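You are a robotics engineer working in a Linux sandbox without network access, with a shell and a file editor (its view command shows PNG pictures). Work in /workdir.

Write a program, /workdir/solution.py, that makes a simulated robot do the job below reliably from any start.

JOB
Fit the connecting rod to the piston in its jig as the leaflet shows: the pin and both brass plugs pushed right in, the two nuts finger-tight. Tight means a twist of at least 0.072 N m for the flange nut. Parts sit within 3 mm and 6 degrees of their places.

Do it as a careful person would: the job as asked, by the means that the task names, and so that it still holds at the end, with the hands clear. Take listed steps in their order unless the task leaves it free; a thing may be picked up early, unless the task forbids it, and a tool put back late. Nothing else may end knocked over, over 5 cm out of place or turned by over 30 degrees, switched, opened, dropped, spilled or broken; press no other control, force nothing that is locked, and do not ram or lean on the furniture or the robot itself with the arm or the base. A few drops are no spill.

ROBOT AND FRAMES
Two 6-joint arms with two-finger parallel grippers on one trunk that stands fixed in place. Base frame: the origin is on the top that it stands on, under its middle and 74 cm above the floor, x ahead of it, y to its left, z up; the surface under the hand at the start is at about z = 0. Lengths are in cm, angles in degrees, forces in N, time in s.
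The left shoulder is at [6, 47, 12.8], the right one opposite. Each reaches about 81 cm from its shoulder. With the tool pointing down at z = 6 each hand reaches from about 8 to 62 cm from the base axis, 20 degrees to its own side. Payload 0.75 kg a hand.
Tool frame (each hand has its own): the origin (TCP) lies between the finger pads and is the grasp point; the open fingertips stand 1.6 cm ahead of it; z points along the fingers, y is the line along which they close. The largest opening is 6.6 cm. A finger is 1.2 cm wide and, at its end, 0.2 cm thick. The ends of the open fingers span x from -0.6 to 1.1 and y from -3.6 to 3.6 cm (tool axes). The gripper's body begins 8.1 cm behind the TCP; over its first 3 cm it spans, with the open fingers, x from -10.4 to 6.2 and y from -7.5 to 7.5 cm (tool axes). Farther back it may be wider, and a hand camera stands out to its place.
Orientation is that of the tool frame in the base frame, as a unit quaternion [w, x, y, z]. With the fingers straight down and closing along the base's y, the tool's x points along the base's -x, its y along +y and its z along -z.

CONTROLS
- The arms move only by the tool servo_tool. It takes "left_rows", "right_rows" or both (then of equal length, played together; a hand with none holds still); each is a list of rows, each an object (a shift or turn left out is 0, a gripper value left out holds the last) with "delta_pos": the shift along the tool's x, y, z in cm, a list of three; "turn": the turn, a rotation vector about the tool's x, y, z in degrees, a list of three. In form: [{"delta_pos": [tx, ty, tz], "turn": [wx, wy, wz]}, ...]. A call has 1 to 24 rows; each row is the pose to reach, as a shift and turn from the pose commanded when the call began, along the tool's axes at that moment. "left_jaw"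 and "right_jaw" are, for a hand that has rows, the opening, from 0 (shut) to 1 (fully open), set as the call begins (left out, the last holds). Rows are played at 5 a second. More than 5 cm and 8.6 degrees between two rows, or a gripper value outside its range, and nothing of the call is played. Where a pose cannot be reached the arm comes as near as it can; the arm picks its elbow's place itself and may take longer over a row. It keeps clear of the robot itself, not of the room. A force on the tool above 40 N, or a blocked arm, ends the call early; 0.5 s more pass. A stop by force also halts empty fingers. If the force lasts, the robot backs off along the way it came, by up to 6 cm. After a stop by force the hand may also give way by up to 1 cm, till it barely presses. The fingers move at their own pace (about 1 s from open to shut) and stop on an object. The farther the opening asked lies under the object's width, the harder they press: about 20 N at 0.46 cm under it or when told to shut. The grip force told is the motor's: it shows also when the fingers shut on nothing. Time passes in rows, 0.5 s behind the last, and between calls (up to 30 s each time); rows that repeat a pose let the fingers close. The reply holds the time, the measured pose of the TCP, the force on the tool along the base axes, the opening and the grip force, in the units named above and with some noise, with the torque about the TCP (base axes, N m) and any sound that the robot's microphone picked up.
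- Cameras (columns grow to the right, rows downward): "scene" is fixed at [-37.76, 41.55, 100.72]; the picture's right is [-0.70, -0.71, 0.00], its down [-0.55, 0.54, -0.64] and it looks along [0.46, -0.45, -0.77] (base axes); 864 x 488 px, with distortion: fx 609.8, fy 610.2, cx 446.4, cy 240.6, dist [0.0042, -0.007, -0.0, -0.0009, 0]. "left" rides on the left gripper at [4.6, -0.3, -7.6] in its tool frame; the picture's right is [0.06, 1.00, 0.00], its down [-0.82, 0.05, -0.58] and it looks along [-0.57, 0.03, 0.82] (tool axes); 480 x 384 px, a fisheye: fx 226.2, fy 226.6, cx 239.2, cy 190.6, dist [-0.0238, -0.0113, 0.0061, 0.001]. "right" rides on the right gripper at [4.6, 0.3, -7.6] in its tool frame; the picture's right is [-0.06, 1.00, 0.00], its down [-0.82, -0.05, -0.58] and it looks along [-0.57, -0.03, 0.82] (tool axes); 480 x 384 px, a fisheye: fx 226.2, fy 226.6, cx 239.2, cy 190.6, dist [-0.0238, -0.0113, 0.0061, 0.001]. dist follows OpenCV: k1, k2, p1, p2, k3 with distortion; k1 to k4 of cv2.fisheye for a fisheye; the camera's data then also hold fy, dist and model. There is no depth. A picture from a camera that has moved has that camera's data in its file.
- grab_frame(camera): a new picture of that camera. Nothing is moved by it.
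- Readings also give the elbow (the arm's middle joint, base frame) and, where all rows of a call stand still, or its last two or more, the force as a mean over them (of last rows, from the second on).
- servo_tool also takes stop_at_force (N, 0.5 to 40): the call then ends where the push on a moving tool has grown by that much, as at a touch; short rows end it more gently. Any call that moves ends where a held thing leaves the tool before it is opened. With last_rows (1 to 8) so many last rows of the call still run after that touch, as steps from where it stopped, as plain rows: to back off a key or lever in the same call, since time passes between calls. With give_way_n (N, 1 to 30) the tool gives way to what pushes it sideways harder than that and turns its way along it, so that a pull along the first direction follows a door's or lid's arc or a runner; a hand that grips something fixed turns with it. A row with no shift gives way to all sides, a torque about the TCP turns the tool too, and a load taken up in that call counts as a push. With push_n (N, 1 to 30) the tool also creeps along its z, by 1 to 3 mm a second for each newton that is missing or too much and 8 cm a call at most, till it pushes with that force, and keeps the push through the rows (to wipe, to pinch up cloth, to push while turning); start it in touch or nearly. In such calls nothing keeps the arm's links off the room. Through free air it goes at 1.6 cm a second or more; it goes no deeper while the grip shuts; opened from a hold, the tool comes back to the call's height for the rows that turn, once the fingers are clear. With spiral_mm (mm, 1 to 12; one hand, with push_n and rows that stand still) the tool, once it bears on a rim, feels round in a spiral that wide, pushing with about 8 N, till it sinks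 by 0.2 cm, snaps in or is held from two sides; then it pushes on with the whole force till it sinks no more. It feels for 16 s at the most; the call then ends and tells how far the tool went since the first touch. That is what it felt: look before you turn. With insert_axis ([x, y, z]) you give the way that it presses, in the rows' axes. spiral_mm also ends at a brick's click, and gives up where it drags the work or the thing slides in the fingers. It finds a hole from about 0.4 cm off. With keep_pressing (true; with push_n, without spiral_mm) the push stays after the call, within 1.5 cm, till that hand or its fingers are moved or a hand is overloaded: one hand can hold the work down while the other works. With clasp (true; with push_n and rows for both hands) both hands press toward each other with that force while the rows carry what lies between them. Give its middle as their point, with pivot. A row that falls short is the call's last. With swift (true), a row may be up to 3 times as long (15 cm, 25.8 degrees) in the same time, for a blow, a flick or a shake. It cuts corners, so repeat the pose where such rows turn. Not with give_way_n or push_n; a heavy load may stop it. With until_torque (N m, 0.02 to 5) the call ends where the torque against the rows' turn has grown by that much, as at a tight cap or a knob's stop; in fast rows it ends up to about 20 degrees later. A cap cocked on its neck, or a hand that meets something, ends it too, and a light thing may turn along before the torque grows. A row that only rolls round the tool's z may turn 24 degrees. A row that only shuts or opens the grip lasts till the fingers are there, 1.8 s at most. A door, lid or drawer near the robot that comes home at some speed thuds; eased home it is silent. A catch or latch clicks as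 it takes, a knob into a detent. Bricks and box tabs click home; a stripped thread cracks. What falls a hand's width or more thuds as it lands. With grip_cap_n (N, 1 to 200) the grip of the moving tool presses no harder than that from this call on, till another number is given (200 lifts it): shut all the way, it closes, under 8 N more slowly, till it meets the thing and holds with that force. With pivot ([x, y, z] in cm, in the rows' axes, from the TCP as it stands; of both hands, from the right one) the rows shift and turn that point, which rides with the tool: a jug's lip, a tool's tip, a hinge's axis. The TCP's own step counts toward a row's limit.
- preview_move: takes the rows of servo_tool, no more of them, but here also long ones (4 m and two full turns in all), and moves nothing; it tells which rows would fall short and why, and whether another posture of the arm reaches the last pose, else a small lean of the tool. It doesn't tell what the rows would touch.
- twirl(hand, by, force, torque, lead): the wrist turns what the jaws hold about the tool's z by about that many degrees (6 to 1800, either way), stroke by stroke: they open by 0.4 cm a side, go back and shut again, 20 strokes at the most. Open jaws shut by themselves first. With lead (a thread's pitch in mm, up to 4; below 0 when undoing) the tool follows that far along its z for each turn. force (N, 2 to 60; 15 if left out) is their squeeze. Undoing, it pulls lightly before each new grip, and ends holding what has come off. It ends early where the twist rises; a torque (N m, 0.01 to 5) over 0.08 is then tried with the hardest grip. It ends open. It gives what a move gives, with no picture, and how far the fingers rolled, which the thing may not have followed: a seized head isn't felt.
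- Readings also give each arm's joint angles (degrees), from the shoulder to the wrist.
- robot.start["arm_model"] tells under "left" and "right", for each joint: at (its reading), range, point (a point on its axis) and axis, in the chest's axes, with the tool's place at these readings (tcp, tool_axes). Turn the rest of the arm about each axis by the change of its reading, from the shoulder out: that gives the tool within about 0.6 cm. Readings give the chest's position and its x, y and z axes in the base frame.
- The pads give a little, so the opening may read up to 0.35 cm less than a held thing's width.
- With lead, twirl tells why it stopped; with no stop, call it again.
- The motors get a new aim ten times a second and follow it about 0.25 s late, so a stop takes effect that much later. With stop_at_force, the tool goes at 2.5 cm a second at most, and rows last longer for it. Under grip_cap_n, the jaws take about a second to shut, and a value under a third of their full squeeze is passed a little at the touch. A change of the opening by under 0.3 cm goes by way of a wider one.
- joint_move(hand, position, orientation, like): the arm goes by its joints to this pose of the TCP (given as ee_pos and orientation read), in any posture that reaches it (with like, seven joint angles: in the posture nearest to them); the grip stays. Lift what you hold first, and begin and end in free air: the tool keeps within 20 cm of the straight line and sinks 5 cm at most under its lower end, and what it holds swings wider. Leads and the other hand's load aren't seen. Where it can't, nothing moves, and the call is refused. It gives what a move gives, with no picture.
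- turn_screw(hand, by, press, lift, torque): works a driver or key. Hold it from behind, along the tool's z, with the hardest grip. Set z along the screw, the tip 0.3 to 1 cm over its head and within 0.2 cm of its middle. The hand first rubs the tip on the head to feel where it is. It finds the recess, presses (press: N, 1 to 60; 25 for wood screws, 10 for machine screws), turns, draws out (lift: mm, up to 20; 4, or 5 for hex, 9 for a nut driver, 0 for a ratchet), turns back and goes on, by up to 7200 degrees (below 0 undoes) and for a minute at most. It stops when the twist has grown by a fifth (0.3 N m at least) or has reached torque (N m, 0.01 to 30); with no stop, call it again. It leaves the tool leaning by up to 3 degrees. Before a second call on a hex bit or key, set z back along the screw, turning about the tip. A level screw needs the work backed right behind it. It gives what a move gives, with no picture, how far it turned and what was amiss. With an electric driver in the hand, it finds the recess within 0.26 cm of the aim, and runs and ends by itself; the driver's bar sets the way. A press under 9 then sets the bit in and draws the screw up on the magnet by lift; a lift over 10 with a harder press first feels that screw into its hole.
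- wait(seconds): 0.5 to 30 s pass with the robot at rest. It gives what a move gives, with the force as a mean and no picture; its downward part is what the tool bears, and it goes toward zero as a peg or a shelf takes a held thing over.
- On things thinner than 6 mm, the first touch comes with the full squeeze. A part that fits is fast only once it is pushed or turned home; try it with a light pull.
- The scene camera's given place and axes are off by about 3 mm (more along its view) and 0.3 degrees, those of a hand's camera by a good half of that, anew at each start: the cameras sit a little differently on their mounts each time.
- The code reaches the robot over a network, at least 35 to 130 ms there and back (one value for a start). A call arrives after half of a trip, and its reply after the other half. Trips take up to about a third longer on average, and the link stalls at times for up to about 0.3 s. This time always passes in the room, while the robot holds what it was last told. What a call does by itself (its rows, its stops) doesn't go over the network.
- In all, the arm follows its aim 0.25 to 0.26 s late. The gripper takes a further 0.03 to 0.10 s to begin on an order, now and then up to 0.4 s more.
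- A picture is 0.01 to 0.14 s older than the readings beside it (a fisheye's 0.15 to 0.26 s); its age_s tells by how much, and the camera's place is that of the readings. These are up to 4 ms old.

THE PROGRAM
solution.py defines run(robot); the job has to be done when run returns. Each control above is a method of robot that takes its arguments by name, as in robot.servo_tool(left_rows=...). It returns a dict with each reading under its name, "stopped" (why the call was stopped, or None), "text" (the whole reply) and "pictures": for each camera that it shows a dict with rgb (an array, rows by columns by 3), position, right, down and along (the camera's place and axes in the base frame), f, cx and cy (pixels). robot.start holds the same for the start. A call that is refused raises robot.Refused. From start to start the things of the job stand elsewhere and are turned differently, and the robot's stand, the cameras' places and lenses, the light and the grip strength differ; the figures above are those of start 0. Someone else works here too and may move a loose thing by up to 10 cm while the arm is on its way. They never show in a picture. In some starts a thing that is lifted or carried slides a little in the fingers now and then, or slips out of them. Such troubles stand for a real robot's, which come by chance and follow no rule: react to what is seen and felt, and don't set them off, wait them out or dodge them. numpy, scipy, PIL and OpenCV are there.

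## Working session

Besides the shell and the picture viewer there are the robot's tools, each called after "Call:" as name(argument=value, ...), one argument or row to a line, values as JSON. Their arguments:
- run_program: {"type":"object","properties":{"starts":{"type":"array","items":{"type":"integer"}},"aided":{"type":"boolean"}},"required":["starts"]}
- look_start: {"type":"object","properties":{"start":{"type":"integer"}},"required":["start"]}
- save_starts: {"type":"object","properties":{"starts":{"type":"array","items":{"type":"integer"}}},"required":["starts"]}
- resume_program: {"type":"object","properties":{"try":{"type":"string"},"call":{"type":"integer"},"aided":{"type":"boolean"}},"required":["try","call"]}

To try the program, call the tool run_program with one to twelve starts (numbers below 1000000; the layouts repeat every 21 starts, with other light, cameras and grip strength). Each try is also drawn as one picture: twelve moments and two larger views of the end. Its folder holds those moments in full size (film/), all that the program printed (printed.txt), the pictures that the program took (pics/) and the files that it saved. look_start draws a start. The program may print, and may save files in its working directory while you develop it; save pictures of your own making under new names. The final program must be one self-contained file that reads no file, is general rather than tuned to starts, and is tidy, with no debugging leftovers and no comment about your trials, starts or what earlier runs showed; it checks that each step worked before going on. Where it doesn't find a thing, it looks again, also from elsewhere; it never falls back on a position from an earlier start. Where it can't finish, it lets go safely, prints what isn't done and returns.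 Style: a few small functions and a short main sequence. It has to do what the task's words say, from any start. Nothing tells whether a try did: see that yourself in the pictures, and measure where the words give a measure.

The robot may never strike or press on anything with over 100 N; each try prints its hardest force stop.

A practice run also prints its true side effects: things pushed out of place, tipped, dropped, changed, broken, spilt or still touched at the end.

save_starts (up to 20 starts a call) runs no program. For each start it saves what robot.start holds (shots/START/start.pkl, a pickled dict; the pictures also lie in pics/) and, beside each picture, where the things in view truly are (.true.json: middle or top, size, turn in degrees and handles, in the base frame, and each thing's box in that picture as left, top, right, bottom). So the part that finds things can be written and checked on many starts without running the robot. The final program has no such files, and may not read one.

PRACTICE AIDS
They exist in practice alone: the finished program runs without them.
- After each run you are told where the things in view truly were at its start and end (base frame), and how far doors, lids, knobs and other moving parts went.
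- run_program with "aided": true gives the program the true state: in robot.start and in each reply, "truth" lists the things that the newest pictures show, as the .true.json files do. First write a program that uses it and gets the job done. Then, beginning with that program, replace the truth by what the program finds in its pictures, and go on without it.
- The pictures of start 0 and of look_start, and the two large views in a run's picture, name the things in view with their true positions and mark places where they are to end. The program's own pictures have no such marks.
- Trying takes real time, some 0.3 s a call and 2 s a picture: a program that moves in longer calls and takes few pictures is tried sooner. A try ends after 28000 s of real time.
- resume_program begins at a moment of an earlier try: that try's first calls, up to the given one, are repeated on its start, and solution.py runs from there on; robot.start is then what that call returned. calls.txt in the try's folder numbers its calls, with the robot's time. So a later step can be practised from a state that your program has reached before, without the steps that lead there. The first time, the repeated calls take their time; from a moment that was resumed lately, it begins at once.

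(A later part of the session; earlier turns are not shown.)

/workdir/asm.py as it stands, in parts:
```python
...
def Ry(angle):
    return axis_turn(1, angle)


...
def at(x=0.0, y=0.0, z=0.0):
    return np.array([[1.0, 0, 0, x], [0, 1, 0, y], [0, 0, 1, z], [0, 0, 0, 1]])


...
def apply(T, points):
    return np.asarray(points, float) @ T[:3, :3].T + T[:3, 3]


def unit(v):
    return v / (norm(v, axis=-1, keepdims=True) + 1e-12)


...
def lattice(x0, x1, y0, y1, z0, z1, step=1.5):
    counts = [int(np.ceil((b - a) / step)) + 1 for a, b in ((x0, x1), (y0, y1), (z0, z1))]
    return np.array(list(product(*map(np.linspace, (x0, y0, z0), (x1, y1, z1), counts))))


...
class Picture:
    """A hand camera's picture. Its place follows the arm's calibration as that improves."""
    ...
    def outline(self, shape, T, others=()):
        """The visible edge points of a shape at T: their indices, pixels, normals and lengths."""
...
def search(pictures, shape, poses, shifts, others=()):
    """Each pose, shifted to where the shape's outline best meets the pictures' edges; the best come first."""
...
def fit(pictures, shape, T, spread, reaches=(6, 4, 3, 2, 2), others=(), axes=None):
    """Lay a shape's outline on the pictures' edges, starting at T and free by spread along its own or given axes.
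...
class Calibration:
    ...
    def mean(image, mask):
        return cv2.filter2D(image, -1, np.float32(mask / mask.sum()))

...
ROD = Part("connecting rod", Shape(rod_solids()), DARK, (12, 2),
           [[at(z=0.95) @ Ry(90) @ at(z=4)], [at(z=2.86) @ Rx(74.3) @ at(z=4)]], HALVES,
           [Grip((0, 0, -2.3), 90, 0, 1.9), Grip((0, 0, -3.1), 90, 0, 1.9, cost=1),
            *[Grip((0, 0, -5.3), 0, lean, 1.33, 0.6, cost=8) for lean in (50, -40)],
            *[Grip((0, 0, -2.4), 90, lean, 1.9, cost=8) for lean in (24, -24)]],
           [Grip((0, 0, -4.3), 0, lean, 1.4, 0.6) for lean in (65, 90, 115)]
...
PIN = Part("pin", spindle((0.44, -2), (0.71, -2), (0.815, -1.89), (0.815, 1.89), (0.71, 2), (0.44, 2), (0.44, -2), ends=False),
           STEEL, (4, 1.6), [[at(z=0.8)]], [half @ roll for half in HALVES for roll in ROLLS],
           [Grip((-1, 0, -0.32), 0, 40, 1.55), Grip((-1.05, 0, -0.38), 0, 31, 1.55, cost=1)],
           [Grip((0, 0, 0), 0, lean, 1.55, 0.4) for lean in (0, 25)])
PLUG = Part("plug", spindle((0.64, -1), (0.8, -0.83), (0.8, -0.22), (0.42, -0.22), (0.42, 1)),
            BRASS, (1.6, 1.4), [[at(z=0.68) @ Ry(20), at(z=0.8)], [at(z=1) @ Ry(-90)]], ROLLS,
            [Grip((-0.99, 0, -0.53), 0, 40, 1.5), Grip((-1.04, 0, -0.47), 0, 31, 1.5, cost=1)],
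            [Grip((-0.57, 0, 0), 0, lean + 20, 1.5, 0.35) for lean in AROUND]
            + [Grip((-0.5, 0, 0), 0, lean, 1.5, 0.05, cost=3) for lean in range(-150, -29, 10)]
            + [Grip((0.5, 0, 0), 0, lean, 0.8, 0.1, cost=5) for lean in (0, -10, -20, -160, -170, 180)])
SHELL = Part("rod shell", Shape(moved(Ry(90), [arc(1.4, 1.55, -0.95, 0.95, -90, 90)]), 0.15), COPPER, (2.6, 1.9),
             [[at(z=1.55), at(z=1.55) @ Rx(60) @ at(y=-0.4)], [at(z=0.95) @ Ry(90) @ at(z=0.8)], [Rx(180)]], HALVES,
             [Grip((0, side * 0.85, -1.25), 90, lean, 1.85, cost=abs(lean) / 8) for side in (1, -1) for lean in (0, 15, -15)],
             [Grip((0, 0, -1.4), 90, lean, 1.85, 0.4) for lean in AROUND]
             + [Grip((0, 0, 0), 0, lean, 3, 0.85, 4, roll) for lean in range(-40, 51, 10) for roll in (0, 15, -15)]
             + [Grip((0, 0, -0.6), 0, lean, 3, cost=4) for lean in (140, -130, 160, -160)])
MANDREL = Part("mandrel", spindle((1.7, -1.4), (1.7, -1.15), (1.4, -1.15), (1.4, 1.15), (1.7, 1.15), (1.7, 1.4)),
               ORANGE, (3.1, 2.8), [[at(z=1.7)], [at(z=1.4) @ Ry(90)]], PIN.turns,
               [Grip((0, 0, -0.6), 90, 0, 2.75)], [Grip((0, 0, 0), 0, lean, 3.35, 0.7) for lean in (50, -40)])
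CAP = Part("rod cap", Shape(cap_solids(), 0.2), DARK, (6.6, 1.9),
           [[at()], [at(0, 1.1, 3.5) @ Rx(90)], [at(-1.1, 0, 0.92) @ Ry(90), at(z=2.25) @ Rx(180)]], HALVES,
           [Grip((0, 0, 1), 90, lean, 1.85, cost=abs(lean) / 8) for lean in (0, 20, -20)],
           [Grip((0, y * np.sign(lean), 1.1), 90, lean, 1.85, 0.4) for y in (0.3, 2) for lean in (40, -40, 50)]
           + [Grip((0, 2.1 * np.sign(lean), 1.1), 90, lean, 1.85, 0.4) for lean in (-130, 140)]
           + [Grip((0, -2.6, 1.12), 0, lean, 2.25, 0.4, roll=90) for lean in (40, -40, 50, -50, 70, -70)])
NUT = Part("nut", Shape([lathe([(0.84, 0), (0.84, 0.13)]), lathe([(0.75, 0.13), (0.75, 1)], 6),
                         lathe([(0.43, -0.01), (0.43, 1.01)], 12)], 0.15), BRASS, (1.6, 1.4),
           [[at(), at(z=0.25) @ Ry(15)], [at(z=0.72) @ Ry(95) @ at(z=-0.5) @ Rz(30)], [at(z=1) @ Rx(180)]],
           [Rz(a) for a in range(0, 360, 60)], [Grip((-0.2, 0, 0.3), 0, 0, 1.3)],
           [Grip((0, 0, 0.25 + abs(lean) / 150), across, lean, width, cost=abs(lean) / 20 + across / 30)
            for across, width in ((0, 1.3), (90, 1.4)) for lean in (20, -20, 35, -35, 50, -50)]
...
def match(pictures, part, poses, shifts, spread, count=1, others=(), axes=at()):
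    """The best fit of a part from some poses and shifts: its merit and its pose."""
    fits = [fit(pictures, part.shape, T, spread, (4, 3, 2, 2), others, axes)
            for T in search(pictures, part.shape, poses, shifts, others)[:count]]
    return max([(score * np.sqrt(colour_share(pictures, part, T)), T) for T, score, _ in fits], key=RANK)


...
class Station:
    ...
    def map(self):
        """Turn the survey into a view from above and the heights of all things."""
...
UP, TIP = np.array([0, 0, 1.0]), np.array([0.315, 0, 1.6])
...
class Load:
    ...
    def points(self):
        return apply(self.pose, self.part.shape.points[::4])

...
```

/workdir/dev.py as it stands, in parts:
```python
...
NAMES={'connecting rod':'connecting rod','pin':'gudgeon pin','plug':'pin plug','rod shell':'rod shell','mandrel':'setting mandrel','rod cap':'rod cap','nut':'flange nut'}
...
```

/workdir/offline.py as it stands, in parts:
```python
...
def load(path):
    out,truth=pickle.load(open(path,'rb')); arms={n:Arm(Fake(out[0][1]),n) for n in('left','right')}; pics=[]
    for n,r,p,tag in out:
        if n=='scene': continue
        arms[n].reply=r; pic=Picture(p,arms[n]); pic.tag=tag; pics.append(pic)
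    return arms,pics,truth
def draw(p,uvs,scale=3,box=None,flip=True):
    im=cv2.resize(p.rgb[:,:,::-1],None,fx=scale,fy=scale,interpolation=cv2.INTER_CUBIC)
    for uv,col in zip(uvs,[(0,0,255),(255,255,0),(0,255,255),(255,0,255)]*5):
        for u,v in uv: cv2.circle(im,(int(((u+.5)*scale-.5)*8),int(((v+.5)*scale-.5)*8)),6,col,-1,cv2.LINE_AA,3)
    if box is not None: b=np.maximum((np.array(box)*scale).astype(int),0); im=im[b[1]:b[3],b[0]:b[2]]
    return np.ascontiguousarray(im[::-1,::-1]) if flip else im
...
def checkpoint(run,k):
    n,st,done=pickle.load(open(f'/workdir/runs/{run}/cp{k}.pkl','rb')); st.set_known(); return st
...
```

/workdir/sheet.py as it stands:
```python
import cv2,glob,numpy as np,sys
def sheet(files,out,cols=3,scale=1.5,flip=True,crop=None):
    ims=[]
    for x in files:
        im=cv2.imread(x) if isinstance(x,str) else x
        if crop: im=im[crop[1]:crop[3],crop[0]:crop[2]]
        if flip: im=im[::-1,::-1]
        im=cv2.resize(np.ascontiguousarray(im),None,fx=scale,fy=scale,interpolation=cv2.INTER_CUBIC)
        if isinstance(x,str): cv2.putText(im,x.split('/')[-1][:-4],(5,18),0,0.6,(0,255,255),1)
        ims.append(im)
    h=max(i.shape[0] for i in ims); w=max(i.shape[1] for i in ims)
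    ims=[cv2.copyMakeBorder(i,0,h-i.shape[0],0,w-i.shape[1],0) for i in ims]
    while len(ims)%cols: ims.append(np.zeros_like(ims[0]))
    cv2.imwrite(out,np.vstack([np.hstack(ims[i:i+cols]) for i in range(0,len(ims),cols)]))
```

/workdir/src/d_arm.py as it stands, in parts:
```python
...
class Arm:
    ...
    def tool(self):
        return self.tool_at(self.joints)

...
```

```bash
cd /workdir && cat src/a_geometry.py src/b_shapes.py src/e_calibration.py; cat offline.py
```

```text
"""Fit a connecting rod to a piston in its jig. Lengths are in cm, angles in degrees."""
from contextlib import suppress
from dataclasses import dataclass
from functools import lru_cache
from itertools import product
from operator import itemgetter

import cv2
import numpy as np
from numpy.linalg import inv, norm
from scipy.optimize import least_squares
from scipy.spatial.transform import Rotation

cv2.setNumThreads(1)
RANK = itemgetter(0)


def note(*words):
    pass


class Trouble(Exception):
    """A step did not go as planned."""


class Lost(Exception):
    """The job cannot be finished."""


# ---------------------------------------------------------------- poses

def axis_turn(axis, angle):
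    c, s = np.cos(np.radians(angle)), np.sin(np.radians(angle))
    j, k = (axis + 1) % 3, (axis + 2) % 3
    T = np.eye(4)
    T[j, j], T[k, k], T[k, j], T[j, k] = c, c, s, -s
    return T


def Rx(angle):
    return axis_turn(0, angle)


def Ry(angle):
    return axis_turn(1, angle)


def Rz(angle):
    return axis_turn(2, angle)


def at(x=0.0, y=0.0, z=0.0):
    return np.array([[1.0, 0, 0, x], [0, 1, 0, y], [0, 0, 1, z], [0, 0, 0, 1]])


def pose(six):
    """The pose given by a shift and a rotation vector."""
    T = at(*six[:3])
    T[:3, :3] = cv2.Rodrigues(np.radians(np.asarray(six[3:], float)))[0]
    return T


def six(T):
    return np.r_[T[:3, 3], np.degrees(Rotation.from_matrix(T[:3, :3]).as_rotvec())]


def apply(T, points):
    return np.asarray(points, float) @ T[:3, :3].T + T[:3, 3]


def unit(v):
    return v / (norm(v, axis=-1, keepdims=True) + 1e-12)


def heading(v):
    return np.degrees(np.arctan2(v[1], v[0]))


def line(start, end, step=3.0):
    """Poses along the straight way from start to end."""
    d = six(inv(start) @ end)
    count = int(max(norm(d[:3]) / step, norm(d[3:]) / 8.4)) + 1
    return [start @ pose(d * (i + 1) / count) for i in range(count)]


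def lattice(x0, x1, y0, y1, z0, z1, step=1.5):
    counts = [int(np.ceil((b - a) / step)) + 1 for a, b in ((x0, x1), (y0, y1), (z0, z1))]
    return np.array(list(product(*map(np.linspace, (x0, y0, z0), (x1, y1, z1), counts))))


DOWN = Ry(180)


# ---------------------------------------------------------------- shapes of the things

BORE, SPLIT, CAP_HEIGHT, STUD_Y, PITCH = 7.2, 17.2, 2.25, 2.55, 0.125


def loft(loops, ends=True):
    """Triangles through closed loops, counter-clockwise about the way they advance."""
    loops = np.asarray(loops, float)
    k, m, _ = loops.shape
    corners = np.vstack([loops.reshape(-1, 3), loops[0].mean(0), loops[-1].mean(0)])
    faces = []
    for a in range(m):
        b = (a + 1) % m
        for i in range(0, (k - 1) * m, m):
            faces += [(i + a, i + b, i + m + b), (i + a, i + m + b, i + m + a)]
        if ends:
            faces += [(k * m, b, a), (k * m + 1, k * m - m + a, k * m - m + b)]
    return corners[np.array(faces)]


def circle(radius, z=0.0, sides=24):
    a = np.arange(sides) * 2 * np.pi / sides
    return np.c_[radius * np.cos(a), radius * np.sin(a), np.full(sides, z)]


def lathe(profile, sides=24, ends=True):
    return loft([circle(r, z, sides) for r, z in profile], ends)


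def tube(inner, outer, z0, z1):
    return lathe([(inner, z0), (outer, z0), (outer, z1), (inner, z1), (inner, z0)], ends=False)


def prism(outline, z0, z1):
    return loft([np.c_[outline, np.full(len(outline), z)] for z in (z0, z1)])


def taper(*levels):
    """A solid through rectangles, each given as (x0, x1, y0, y1, z)."""
    return loft([[(a, c, z), (b, c, z), (b, d, z), (a, d, z)] for a, b, c, d, z in levels])


def box(x0, x1, y0, y1, z0, z1):
    return taper((x0, x1, y0, y1, z0), (x0, x1, y0, y1, z1))


def plate(half_x, half_y, height, corner=0.6):
    a = np.radians([q * 90 + k * 22.5 for q in range(4) for k in range(5)])
    centres = np.repeat([(1, 1), (-1, 1), (-1, -1), (1, -1)], 5, 0) * [half_x - corner, half_y - corner]
    return prism(centres + corner * np.c_[np.cos(a), np.sin(a)], 0, height)


def arc(inner, outer, z0, z1, start, end):
    section = [(inner, 0, z0), (inner, 0, z1), (outer, 0, z1), (outer, 0, z0)]
    return loft([apply(Rz(a), section) for a in np.linspace(start, end, 13)])


def saddle(half, ys, lows, highs):
    return loft([[(-half, y, a), (-half, y, b), (half, y, b), (half, y, a)] for y, a, b in zip(ys, lows, highs)])


def moved(T, solids):
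    return [apply(T, solid) for solid in solids]


def paired(*solids):
    return [*solids, *moved(Rz(180), solids)]


def posts(foot, top):
    """Two posts with the pockets that take the ears of the rod."""
    return paired(box(-0.7, 0.7, 3.16, 4.3, foot, top - 2), box(-1.49, 1.49, 3.07, 4.31, top - 2, top - 1.2),
                  box(-1.49, 1.49, 3.55, 4.31, top - 1.2, top), box(1.25, 1.49, 3.07, 3.55, top - 1.2, top),
                  box(-1.49, -1.25, 3.07, 3.55, top - 1.2, top))


class Shape:
    """Solids, with sample points on the edges that a picture may show."""

    def __init__(self, solids, step=0.25):
        self.solids, self.faces = solids, np.vstack(solids)
        rows = []
        for solid in solids:
            normals = unit(np.cross(solid[:, 1] - solid[:, 0], solid[:, 2] - solid[:, 0]))
            unpaired = {}
            for face, normal in zip(solid.round(5), normals):
                for a, b in zip(face, np.roll(face, -1, 0)):
                    other = unpaired.pop((*b, *a), None)
                    if other is None:
                        unpaired[(*a, *b)] = normal
                    elif normal @ other < 0.9995:
                        n = int(norm(b - a) / step) + 1
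                        rows += [(a + (b - a) * (i + 0.5) / n, (b - a) / n, normal, other) for i in range(n)]
        self.points, self.along, self.left, self.right = np.moveaxis(np.array(rows), 1, 0)
        self.sharp = (self.left * self.right).sum(1) < 0.75


def spindle(*profile, ends=True):
    """The shape of a part that is turned about x."""
    return Shape(moved(Ry(90), [lathe(profile, ends=ends)]), 0.2)


def piston_solids():
    """What stands out of the jig: x runs along the pin, the origin is on the bench."""
    y = np.linspace(-1.4, 1.4, 5)
    boss = prism([*zip(np.sqrt(2.9 ** 2 - y * y), y), (1.04, 1.4), (1.04, -1.4)], 5.8, 8.7)
    mouth = apply(at(z=BORE) @ Ry(90), lathe([(0.83, 2), (0.83, 2.87)]))
    return paired(boss, mouth, arc(2.55, 2.9, 5.8, 9.4, 28.9, 151.1))


def jig_solids():
    bolts = [apply(at(5.5, side), lathe([(0.69, 1), (0.69, 1.69)], 12)) for side in (5.5, -5.5)]
    return [plate(6.6, 6.6, 1), lathe([(3.39, 1), (3.39, 5.8)], 32), *posts(1, 16.3), *paired(*bolts), *piston_solids()]


def rod_solids():
    """The origin is the centre of the big end, the studs point along z."""
    a = np.linspace(np.pi, 0, 13)
    big_end = saddle(0.95, [-3.5, *1.55 * np.cos(a), 3.5], np.full(15, -2.1), [0, *-1.55 * np.sin(a), 0])
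    shank = taper(*[(-0.45, 0.45, -w, w, z) for w, z in ((0.57, -9), (0.73, -3.7), (1.35, -2.1))])
    return [big_end, shank, apply(at(z=-10) @ Ry(90), tube(0.81, 1.23, -0.83, 0.83)),
            *paired(apply(at(y=2.55), lathe([(0.35, 0), (0.35, 3.3)], 16)))]


def cap_solids():
    a = np.linspace(np.pi, 0, 13)
    y = np.r_[-1.82, 1.45 * np.cos(a), 1.82]
    return [saddle(0.85, y, np.r_[0, 1.45 * np.sin(a), 0], 2.27 - 0.09 * y * y),
            *paired(box(-0.92, 0.92, 1.82, 3.5, 0, 2.25), apply(at(y=2.55), lathe([(0.46, -0.01), (0.46, 2.26)], 12)))]


def finger_solids(gap):
    return paired(apply(at(y=gap / 2), taper((-1.5, 1.5, 0, 3.4, -7.3), (-2.9, 2.7, 0.5, 3.1, -5.3),
                                             (-2.17, 1.92, 0.4, 2.63, -4), (-0.17, 0.8, 0, 0.22, 1.6))))


JIG, PISTON = Shape(jig_solids(), 0.4), Shape(piston_solids(), 0.15)
HOLDER = Shape(moved(at(z=-13), [plate(4.5, 4.8, 1.12), *posts(1.12, 12.1)]), 0.35)


# ---------------------------------------------------------------- calibration on the jig

ARM_SPREAD = np.array([1, 1, 1, 3, 2.5, 3, 0.2, 0.2, 0.2, 0.3, 0.3, 0.3])


class Calibration:
    """The jig's place and the arms' errors, solved together from all sightings of the jig."""

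    def __init__(self, arms, jig):
        self.arms, self.rough, self.jig = arms, jig, jig
        self.sightings = []

    def residuals(self, x):
        self.jig = self.rough @ at(x[0], x[1]) @ Rz(x[2])
        self.arms[0].error, self.arms[1].error = x[3:15], x[15:]
        misses = [weight @ six(inv(arm.tool_at(q) @ seen) @ self.jig) for arm, q, seen, weight in self.sightings]
        return np.concatenate([x[3:] / np.tile(ARM_SPREAD, 2), *[m / (1 + m @ m / 25) ** 0.25 for m in misses]])

    def add(self, picture, T, score, information):
        note("sighting", score, six(T))
        turn = Rz(180 * (T[:3, 0] @ self.rough[:3, 0] < 0))
        doubt = 2 * inv(information + 1e-3 * np.eye(6)) + np.diag([0.02] * 3 + [0.05] * 3) ** 2
        weight = np.linalg.cholesky(inv(doubt)).T @ np.kron(np.eye(2), turn[:3, :3])
        if score > 0.45:
            self.sightings.append((picture.arm, picture.joints, inv(picture.tool) @ T @ turn, weight))

    def solve(self):
        if min(sum(arm is sighting[0] for sighting in self.sightings) for arm in self.arms) < 2:
            raise Trouble("the jig was not seen well enough")
        self.residuals(least_squares(self.residuals, np.zeros(27), max_nfev=15, ftol=1e-3).x)

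    def refine(self, pictures):
        """Solve, fit the jig in all pictures anew from there, and solve again. Gives the jig's pose."""
        self.solve()
        self.sightings = []
        for picture in pictures:
            self.add(picture, *fit([picture], JIG, self.jig, [2, 2, 2, 4, 4, 4], (6, 4, 3, 2, 2)))
        self.solve()
        return self.jig


def sight(pictures, shape, guesses, count, spread=(2, 2, 2, 4, 4, 4)):
    """The best fit of a large thing that stands within some centimetres of one of the guesses."""
    starts = search(pictures, shape, guesses, lattice(-4, 4, -4, 4, 0, 0, 0.12))[:count]
    return max([fit(pictures, shape, T, spread, (8, 6, 4, 3, 2, 2)) for T in starts], key=itemgetter(1))


def view(target, azimuth, elevation, distance, off_centre=25):
    """The tool pose from which the camera sees a target in the clear part of its picture."""
    camera = at(*target) @ Rz(azimuth) @ Ry(elevation) @ at(-distance)
    return camera @ Ry(90 + off_centre) @ at(-4.6, 0, 7.6)


from asm import *
import pickle,time
from sheet import sheet
np.set_printoptions(precision=2,suppress=True,linewidth=170)
class Fake:
    def __init__(s,r): s.start=r
def load(path):
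    out,truth=pickle.load(open(path,'rb')); arms={n:Arm(Fake(out[0][1]),n) for n in('left','right')}; pics=[]
    for n,r,p,tag in out:
        if n=='scene': continue
        arms[n].reply=r; pic=Picture(p,arms[n]); pic.tag=tag; pics.append(pic)
    return arms,pics,truth
def draw(p,uvs,scale=3,box=None,flip=True):
    im=cv2.resize(p.rgb[:,:,::-1],None,fx=scale,fy=scale,interpolation=cv2.INTER_CUBIC)
    for uv,col in zip(uvs,[(0,0,255),(255,255,0),(0,255,255),(255,0,255)]*5):
        for u,v in uv: cv2.circle(im,(int(((u+.5)*scale-.5)*8),int(((v+.5)*scale-.5)*8)),6,col,-1,cv2.LINE_AA,3)
    if box is not None: b=np.maximum((np.array(box)*scale).astype(int),0); im=im[b[1]:b[3],b[0]:b[2]]
    return np.ascontiguousarray(im[::-1,::-1]) if flip else im
def closeup(p,uvs,size=400,pad=8):
    uv=np.vstack(uvs)
    if not len(uv): return draw(p,[],size/480)
    c=(uv.max(0)+uv.min(0))/2; h=(uv.max(0)-uv.min(0)).max()/2+pad
    return draw(p,uvs,size/2/h,[c[0]-h,c[1]-h,c[0]+h,c[1]+h])
TRUTH=pickle.load(open('/workdir/truth.pkl','rb'))
import json,glob
def run_pictures(run):
    """Pictures rebuilt from a run folder"""
    class R: pass
    arms={}; pics=[]
    for n in('left','right'):
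        a=Arm.__new__(Arm); a.name=n; a.side=1 if n=='left' else -1; a.shoulder=at(6,47*a.side,12.79); a.mount=MOUNTS[n]; a.error=np.zeros(12); arms[n]=a
    for f in sorted(glob.glob(f'/workdir/runs/{run}/pics/*.json')):
        n=f.split('_')[-1][:-5]
        if n not in arms: continue
        d=json.load(open(f)); d['rgb']=cv2.imread(f[:-5]+'.png')[:,:,::-1].copy(); C=np.eye(4); C[:3]=np.array([d['right'],d['down'],d['along'],d['position']]).T
        T=C@inv(MOUNTS[n]); x,y,z,w=Rotation.from_matrix(T[:3,:3]).as_quat(); a=arms[n]
        a.reply={n+'_orientation':[w,x,y,z],n+'_ee_pos':T[:3,3],n+'_gripper_width':6.58}; p=Picture(d,a); p.file=f; pics.append(p)
    return list(arms.values()),pics
def station(s):
    st,out,truth=pickle.load(open(glob.glob(f'/workdir/runs/02[56]_start{21+s}/out.pkl')[0],'rb')); st.fitted=0; [a.__dict__.setdefault("trail",[]) for a in st.arms]; st.set_known(); return st,out,truth
def put_arm(a,T):
    a.sent=a.shoulder@forward(a.joints_for(T)); x,y,z,w=Rotation.from_matrix(a.sent[:3,:3]).as_quat(); a.reply=dict(a.reply); a.reply[a.name+'_orientation']=[w,x,y,z]; a.reply[a.name+'_ee_pos']=a.sent[:3,3]
def checkpoint(run,k):
    n,st,done=pickle.load(open(f'/workdir/runs/{run}/cp{k}.pkl','rb')); st.set_known(); return st
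def pictures_of(run,calls,st,gap=6.58):
    """Pictures of some calls, with the calibrated arms of a station"""
    grabs=[int(l.split()[0]) for l in open(f'/workdir/runs/{run}/calls.txt') if 'grab_frame' in l]
    files=sorted([f for f in glob.glob(f'/workdir/runs/{run}/pics/*.json') if not f.split('/')[-1].startswith('000_')],key=lambda f:int(f.split('/')[-1].split('_')[0]))
    assert len(files)==len(grabs),(len(files),len(grabs)); pics=[]
    for c in calls:
        f=files[grabs.index(c)]; n=f.split('_')[-1][:-5]
        d=json.load(open(f)); d['rgb']=cv2.imread(f[:-5]+'.png')[:,:,::-1].copy(); C=np.eye(4); C[:3]=np.array([d['right'],d['down'],d['along'],d['position']]).T
        T=C@inv(MOUNTS[n]); x,y,z,w=Rotation.from_matrix(T[:3,:3]).as_quat(); a=st.arms[n=='right']
        a.reply={n+'_orientation':[w,x,y,z],n+'_ee_pos':T[:3,3],n+'_gripper_width':gap}; p=Picture(d,a); p.file=f; pics.append(p)
    return pics
```

```bash
cd /workdir && for r in runs/037_*; do grep -A1 -E "in hand" $r/log.txt | grep -vE "route|^--" | sed -E 's/ +/ /g; s/connecting rod/rod/; s/TRUE.*//' | awk -v r=$r '/in hand/{h=$0; if ($0 ~ /False/) print substr(r,10), $0} /jig offset/{ if (h ~ /False/) print "        ->", $0}' ; done | cut -c1-160
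```

```text
start0 [106 214s] in hand pin 1.5 [ 0.36 -0.04 0.06 0.23 0.44 -0.31 0.68 -3.08] False 
start0 [109 224s] in hand pin 1.5 [ 0.42 -0. 0.03 -0.08 0.51 0.21 -0.06 -2.31] False 
        -> [109 224s] jig offset 0.51 [0.25 0.2 0.04] ERR [-0.11 -0.49 -0.22]
start1 [210 410s] in hand plug 1.43 [ 0.36 -0.07 -0.01 -0.39 0.43 -0.71 0.85 -11.7 ] False 
start1 [213 418s] in hand plug 1.43 [ 0.41 0. -0.03 0.63 0.46 0.14 -0.53 12.08] False 
start1 [389 770s] in hand plug 1.42 [ 0.28 -0.12 -0.05 1.06 0.45 -0.16 -0.12 17.82] False 
start13 [143 267s] in hand pin 1.5 [ 0.38 -0.1 -0.04 0.98 0.54 -0.47 0.53 -0.04] False 
start13 [314 660s] in hand plug 0.77 [ 0.42 -0.02 0.01 -0.1 0.52 -0.52 0.91 -9.21] False 
start13 [576 1162s] in hand mandrel 2.7 [ 0.32 -0.01 0.04 0. 0.47 0.02 0.41 -11.17] False 
        -> [576 1162s] jig offset 0.69 [-0.2 0.01 -0.01] ERR [ 0.1 -0. 0.14]
start13 [849 1723s] in hand nut 1.55 [ 0.6 -0.12 0.06 -0.22 0.69 -0.15 0.26 11.9 ] False 
start19 [109 211s] in hand pin 1.47 [ 0.35 -0.03 0.14 1.36 0.49 -0.32 0.86 -0.93] False 
start19 [319 650s] in hand plug 0.75 [ 0.49 0.02 0.13 1.4 0.62 -0.08 0.48 3.22] False 
start19 [457 923s] in hand rod shell 1.79 [ 0.46 -0.02 0.01 -1.37 0.5 -0.1 0.09 -3.57] False 
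        -> [457 923s] jig offset 0.73 [-0.07 -0.01 -0.02] ERR [-0.17 -0.06 -0.16]
start2 [55 99s] in hand rod 1.92 [ 0.36 0.08 0.03 -0.22 0.51 0.06 0.51 -0.44] False 
        -> [55 99s] jig offset 0.59 [-0.13 0.07 0.01] ERR [ 0. -0.07 0.02]
start3 [386 701s] in hand rod shell 1.8 [ 0.36 -0.05 0.08 -0.24 0.44 -0.3 0.34 -6.17] False 
start3 [390 712s] in hand rod shell 1.8 [ 0.4 0.1 -0.01 -0.37 0.48 0.18 -0.18 -7.11] False 
        -> [390 712s] jig offset 0.65 [-0.21 0.06 0.04] ERR [-0.19 0.01 -0.35]
start3 [430 786s] in hand mandrel 2.71 [ 0.26 0.05 -0.17 0.02 0.42 0.17 -0.09 -11.26] False 
```

```bash
cd /workdir && for r in runs/037_* runs/034_*; do grep -A1 -E "in hand" $r/log.txt | grep -vE "route|^--" | sed -E 's/ +/ /g; s/connecting rod/rod/; s/TRUE.*//' | awk -v r=$r '/in hand/{h=$5; if ($5=="rod") h=$5 $6} /jig offset.*ERR/{ sub(/.*ERR/,""); print h, substr(r,6), $0}' ; done | sed -E 's/rod[0-9.]+/rod/' | sort | awk '{printf "%s\n",$0}' | grep -E "^(pin|plug)" | cut -c1-100
```

```text
pin 034_start10  [-0.03 -0.13 -0.03]
pin 034_start10  [-0.04 -0.08 -0.03]
pin 034_start10  [-0.07 -0.02 -0. ]
pin 034_start10  [-0.07 -0.08 -0.04]
pin 034_start11  [ 0.06 -0.01 -0.01]
pin 034_start12  [ 0.06 -0.16 -0.04]
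pin 034_start13  [ 0.06 -0.16 0.03]
pin 034_start13  [-0. -0.13 -0.01]
pin 034_start14  [ 0.01 -0.13 0.03]
pin 034_start14  [ 0.02 -0.19 0. ]
pin 034_start14  [-0.01 -0.07 -0.03]
pin 034_start14  [-0.06 -0.05 -0.03]
pin 034_start15  [ 0. 0.12 -0.05]
pin 034_start15  [ 0.03 0.03 -0.03]
pin 034_start15  [ 0.05 0.13 -0.01]
pin 034_start15  [-0. 0.07 0. ]
pin 034_start16  [0. 0.04 0.01]
pin 034_start17  [ 0. 0.06 -0.03]
pin 034_start17  [ 0.04 -0.06 -0.01]
pin 034_start17  [-0. -0.01 0.01]
pin 034_start17  [-0.04 -0. 0.02]
pin 034_start18  [-0. -0.05 0.06]
pin 034_start19  [-0.02 -0.12 0.04]
pin 037_start0  [ 0.05 -0.48 -0.29]
pin 037_start0  [-0.04 -0.49 -0.3 ]
pin 037_start0  [-0.04 -0.49 -0.34]
pin 037_start0  [-0.11 -0.49 -0.22]
pin 037_start1  [-0.03 0.1 -0.04]
pin 037_start13  [ 0.01 -0.26 0.02]
pin 037_start19  [-0.09 -0.15 -0.02]
pin 037_start3  [ 0.13 0.22 -0.07]
plug 034_start10  [ 0.02 -0.01 -0.01]
plug 034_start10  [-0.02 0.01 0.01]
plug 034_start10  [-0.03 -0.02 -0.01]
plug 034_start10  [-0.04 -0.06 -0.01]
plug 034_start10  [-0.09 -0.02 0.04]
plug 034_start11  [ 0.11 -0. 0.01]
plug 034_start11  [-0. 0.09 0.03]
plug 034_start11  [-0.06 0.05 -0.02]
plug 034_start12  [-0. 0.1 -0.01]
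plug 034_start12  [-0.02 0.13 0.08]
plug 034_start12  [-0.03 0.11 -0.07]
plug 034_start13  [-0. -0.11 0.02]
plug 034_start13  [-0.06 -0.02 -0.03]
plug 034_start14  [ 0.02 -0.11 0.01]
plug 034_start14  [ 0.03 -0.12 -0.01]
plug 034_start14  [ 0.06 -0.12 0.08]
plug 034_start14  [-0.02 -0.14 0.01]
plug 034_start14  [0.01 0.07 0.01]
plug 034_start15  [ 0.03 -0.07 0.07]
plug 034_start15  [ 0.03 0. -0.04]
plug 034_start16  [-0.01 -0.05 -0.04]
plug 034_start16  [-0.03 -0.04 0.01]
plug 034_start17  [ 0.04 -0.23 0.05]
plug 034_start17  [ 0.07 -0.02 0.03]
plug 034_start17  [-0.03 -0.14 0.08]
plug 034_start18  [ 0.02 0.02 -0.01]
plug 034_start18  [0.07 0.19 0.07]
plug 034_start19  [-0.05 0.05 0.05]
plug 034_start19  [-0.08 -0.02 0.08]
plug 034_start19  [-0.08 0.02 0.04]
plug 034_start19  [-0.14 0.01 0.06]
plug 037_start1  [ 0.01 0.06 -0.09]
plug 037_start1  [ 0.02 -0.14 -0.04]
plug 037_start1  [ 0.03 -0.06 -0.06]
plug 037_start1  [ 0.04 -0.04 -0.03]
plug 037_start1  [ 0.04 -0.06 -0.03]
plug 037_start1  [-0.01 -0.07 -0.1 ]
plug 037_start1  [-0.01 0.15 0.13]
plug 037_start1  [-0.04 -0.09 -0.09]
plug 037_start1  [0.08 0.15 0.03]
plug 037_start13  [ 0.03 -0.02 0.05]
plug 037_start13  [-0.07 -0.06 0. ]
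plug 037_start19  [-0. -0.24 0.03]
plug 037_start19  [-0.1 0.02 0.03]
plug 037_start19  [-0.15 0.01 0.07]
plug 037_start3  [ 0.03 -0.16 0.1 ]
plug 037_start3  [ 0.04 -0.2 -0.03]
plug 037_start3  [ 0.1 -0.12 0.01]
plug 037_start3  [-0. -0.15 0.05]
plug 037_start3  [-0.1 0.01 -0.04]
```

```bash
cd /workdir && cat > t_hand.py <<'E'
from offline import *
import sys
def kept(run):
    f=open(f'runs/{run}/keep.pkl','rb'); out=[]
    while True:
        try: out.append(pickle.load(f))
        except Exception: return out
def pic(st,shot):
    name,q,gap,data=shot; a=st.arms[name=='right']; p=Picture.__new__(Picture)
    p.rgb,p.arm,p.joints,p.gap=data['rgb'],a,q,gap; p.focal,p.centre=np.array([data['f'],data['fy']]),np.array([data['cx'],data['cy']]); p.lens=[*data['dist'][::-1],1]; return p
PARTS={p.name:p for p in(ROD,PIN,PLUG,SHELL,MANDREL,CAP,NUT)}
if __name__=='__main__':
    ims=[]
    for run,n in(('037_start0',106),('037_start19',109),('037_start13',143),('037_start1',210),('037_start3',386),('037_start3',390)):
        st=checkpoint(run,0); K=kept(run); i=[j for j,k in enumerate(K) if k[0]==n and k[1]=='in hand'][0]; k=K[i]; p=pic(st,k[3][0]); part=PARTS[k[2]]
        after=[kk for kk in K[i+1:] if kk[1]=='in hand'][0]
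        a=p.outline(part.shape,p.tool@k[4])[1]; b=p.outline(part.shape,p.tool@after[4])[1]
        uv=np.vstack([a,b]); c=(uv.max(0)+uv.min(0))/2; h=(uv.max(0)-uv.min(0)).max()/2+10; box=[c[0]-h,c[1]-h,c[0]+h,c[1]+h]
        ims+=[cv2.resize(draw(p,u,200/h,box),(400,400)) for u in([],[a,b])]
    cv2.imwrite('tmp/a.png',np.vstack([np.hstack(ims[i:i+4]) for i in range(0,len(ims),4)]))
E
python t_hand.py
```

```text
(no output)
```

View /workdir/tmp/a.png

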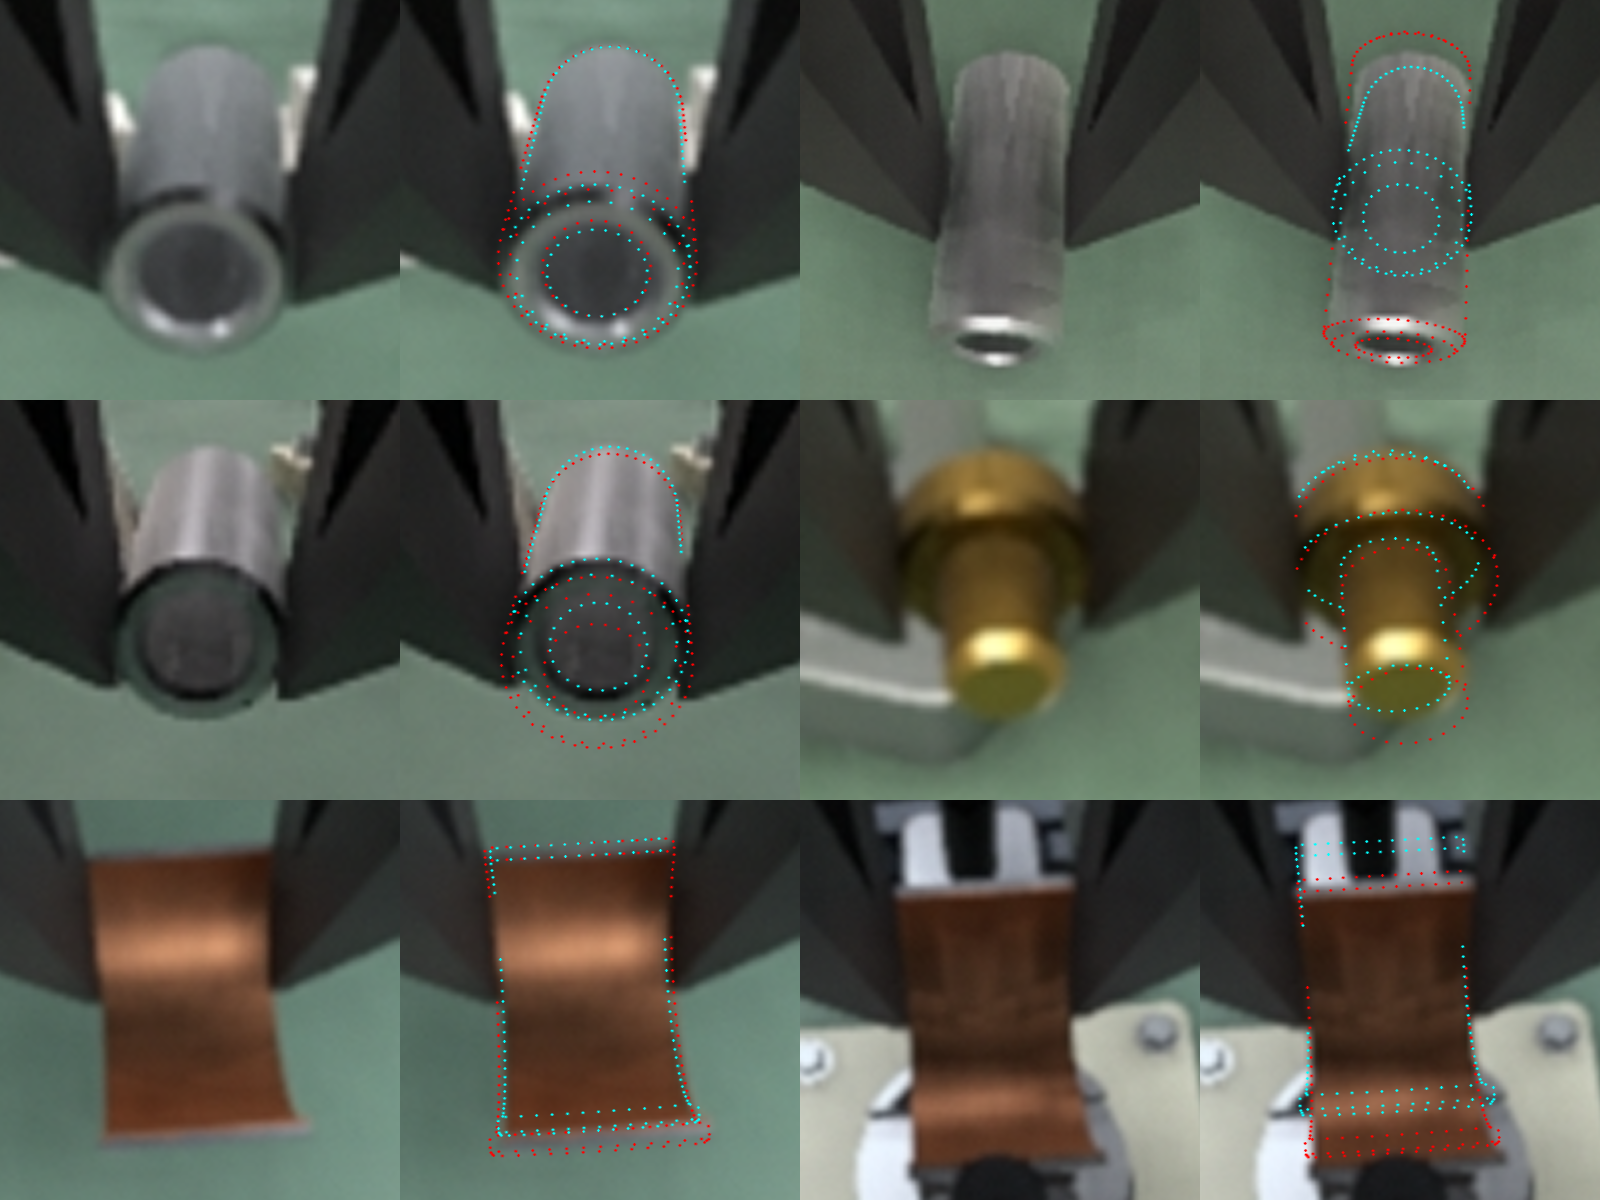

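```bash
cd /workdir && cat > t_hand2.py <<'E'
from t_hand import *
import re,glob,os
from dev import NAMES
def events(run):
    st=checkpoint(run,0); K=kept(run); L=open(f'runs/{run}/log.txt').read().split('\n'); out=[]; 
    offs={int(re.match(r'\[(\d+)',l)[1]):np.array(re.search(r'jig offset \S+ \[([^\]]*)\]',l)[1].split(),float) for l in L if 'jig offset' in l and 'ERR' in l}
    grips=[int(re.match(r'\[(\d+)',l)[1]) for l in L if '] gripped' in l]
    pist=[k[5]['piston'][0]['centre'] for k in K if 'piston' in k[5]][0]; off=np.r_[np.array(pist[:2])-st.jig[:2,3],0]
    seqs={}
    for k in K:
        if k[1]=='in hand': seqs.setdefault(max(g for g in grips if g<k[0]),[]).append(k)
    return st,seqs,offs,off
def gravity(picture,shape,P,lateral=0.0,lo=-.5,hi=1.2,bonus=1.15,spread=[0.1,0.02,0.1,0.3,2,0.5],turn=18):
    tool=picture.tool
    poses=[tool@at(*TIP)@Ry(a)@at(*-TIP)@P for a in range(-turn,turn+1,2)]
    side=np.cross(tool[:3,1],UP)
    shifts=lattice(-lateral,lateral,0,0,lo,hi,.05)@np.array([side,side*0,-UP])
    slid=search([picture],shape,poses,shifts)[:3]
    fits=[fit([picture],shape,T,spread,(4,3,2,2,2),axes=tool)[:2] for T in [tool@P,*slid]]
    return max([(fits[0][0],bonus*fits[0][1]),*fits[1:]],key=itemgetter(1))
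def wide(picture,shape,P):
    tool=picture.tool
    poses=[tool@at(*TIP)@Ry(a)@at(*-TIP)@P for a in range(-18,19,2)]
    slid=search([picture],shape,poses,lattice(-1.1,1.1,0,0,-.5,1,.08)@tool[:3,:3].T)[:3]
    fits=[fit([picture],shape,T,[0.1,0.02,0.1,0.3,2,0.5],(4,3,2,2,2),axes=tool)[:2] for T in [tool@P,*slid]]
    return max([(fits[0][0],1.15*fits[0][1]),*fits[1:]],key=itemgetter(1))
METHODS={'wide':wide,'grav':gravity,'grav.15':lambda *a:gravity(*a,lateral=.15)}
def evaluate(run,methods):
    st,seqs,offs,off=events(run); rows=[]
    for g,ks in seqs.items():
        part=PARTS[ks[0][2]]; mid=(part.shape.points.max(0)+part.shape.points.min(0))/2; res=[]
        for m in methods:
            P=ks[0][4]; r=[]
            for k in ks:
                p=pic(st,k[3][0]); T,s=m(p,part.shape,P)
                if s>.3: P=inv(p.tool)@T
                t=k[5].get(NAMES[part.name])
                if k[0] in offs and t:
                    c=apply(p.tool@P,mid)+off-offs[k[0]]; t=min(t,key=lambda t:norm(c-t['centre'])); e=c-t['centre']
                    h=unit(np.cross(UP,p.tool[:3,1])); r.append((k[0],s,e@h,e@p.tool[:3,1],e[2]))
            res.append(r)
        for i in range(len(res[0])): rows.append((run,part.name,res[0][i][0],np.array([r[i][1:] for r in res])))
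    return rows
if __name__=='__main__':
    from multiprocessing import Pool
    runs=[os.path.basename(r) for r in sorted(glob.glob('runs/03[47]_*'))]
    def f(r): return evaluate(r,list(METHODS.values()))
    rows=sum(Pool(2).map(f,runs),[]); pickle.dump(rows,open('tmp/hand2.pkl','wb'))
    for name in PARTS:
        E=np.array([r[3] for r in rows if r[1]==name]); print(name,len(E))
        for j,m in enumerate(METHODS): print('  ',m,'score min',E[:,j,0].min().round(2),'mean',E[:,j,1:].mean(0),'sd',E[:,j,1:].std(0),'max',abs(E[:,j,1:]).max(0))
    for r in rows:
        if abs(r[3][:,1:]).max()>.28 or r[3][:,0].min()<.33: print(r[0],r[1],r[2],*r[3])
E
time OMP_NUM_THREADS=1 python t_hand2.py
```

```text
connecting rod 20
   wide score min 0.39 mean [0.02 0.03 0.07] sd [0.05 0.05 0.04] max [0.1  0.1  0.15]
   grav score min 0.39 mean [0.01 0.03 0.07] sd [0.04 0.05 0.04] max [0.08 0.1  0.15]
   grav.15 score min 0.39 mean [0.01 0.03 0.07] sd [0.04 0.05 0.04] max [0.08 0.1  0.15]
pin 31
   wide score min 0.48 mean [-0.14 -0.02 -0.04] sd [0.15 0.05 0.1 ] max [0.49 0.13 0.34]
   grav score min 0.47 mean [-0.07 -0.02 -0.01] sd [0.09 0.05 0.04] max [0.25 0.13 0.15]
   grav.15 score min 0.48 mean [-0.07 -0.02 -0.01] sd [0.07 0.05 0.04] max [0.21 0.13 0.1 ]
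plug 50
   wide score min 0.39 mean [ 0.04 -0.02  0.01] sd [0.09 0.05 0.05] max [0.24 0.14 0.13]
   grav score min 0.39 mean [ 0.04 -0.02  0.01] sd [0.09 0.05 0.05] max [0.24 0.14 0.13]
   grav.15 score min 0.39 mean [ 0.04 -0.02  0.01] sd [0.09 0.05 0.05] max [0.24 0.14 0.13]
rod shell 23
   wide score min 0.48 mean [-0.07  0.01 -0.08] sd [0.05 0.03 0.08] max [0.19 0.08 0.34]
   grav score min 0.48 mean [-0.05  0.01 -0.04] sd [0.04 0.03 0.06] max [0.16 0.08 0.13]
   grav.15 score min 0.49 mean [-0.06  0.01 -0.06] sd [0.05 0.03 0.07] max [0.16 0.08 0.29]
mandrel 12
   wide score min 0.45 mean [0.03 0.01 0.07] sd [0.04 0.02 0.05] max [0.1  0.06 0.14]
   grav score min 0.21 mean [0.16 0.01 0.02] sd [0.44 0.03 0.16] max [1.62 0.06 0.48]
   grav.15 score min 0.21 mean [0.16 0.01 0.02] sd [0.44 0.03 0.16] max [1.62 0.06 0.48]
rod cap 13
   wide score min 0.6 mean [-0.04  0.02 -0.01] sd [0.08 0.05 0.06] max [0.2  0.09 0.14]
   grav score min 0.6 mean [-0.04  0.02 -0.01] sd [0.08 0.05 0.06] max [0.2  0.09 0.14]
   grav.15 score min 0.6 mean [-0.04  0.02 -0.01] sd [0.08 0.05 0.06] max [0.2  0.09 0.14]
nut 25
   wide score min 0.48 mean [-0.09  0.03  0.01] sd [0.07 0.04 0.1 ] max [0.26 0.13 0.26]
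   grav score min 0.48 mean [-0.08  0.03  0.01] sd [0.07 0.04 0.09] max [0.26 0.13 0.23]
   grav.15 score min 0.48 mean [-0.08  0.03  0.01] sd [0.07 0.04 0.09] max [0.26 0.13 0.23]
034_start18 mandrel 380 [ 0.45  0.04 -0.03  0.06] [ 0.21  1.62 -0.06 -0.48] [ 0.21  1.62 -0.06 -0.48]
037_start0 pin 109 [ 0.51 -0.49 -0.11 -0.21] [ 0.59 -0.08 -0.12  0.03] [ 0.59 -0.1  -0.12  0.01]
037_start0 pin 120 [ 0.59 -0.49 -0.05 -0.3 ] [ 0.6  -0.06 -0.06 -0.04] [ 0.6  -0.07 -0.06 -0.04]
037_start0 pin 131 [ 0.59 -0.48 -0.04 -0.34] [ 0.59 -0.05 -0.05 -0.06] [ 0.59 -0.06 -0.05 -0.07]
037_start0 pin 144 [ 0.6  -0.47  0.05 -0.29] [ 0.61 -0.03  0.03 -0.01] [ 0.61 -0.03  0.03 -0.01]
037_start3 rod shell 390 [ 0.48 -0.19 -0.02 -0.34] [ 0.48  0.01 -0.   -0.01] [ 0.49 -0.16 -0.02 -0.29]
real	2m28.688s
user	4m40.708s
sys	0m1.037s
```

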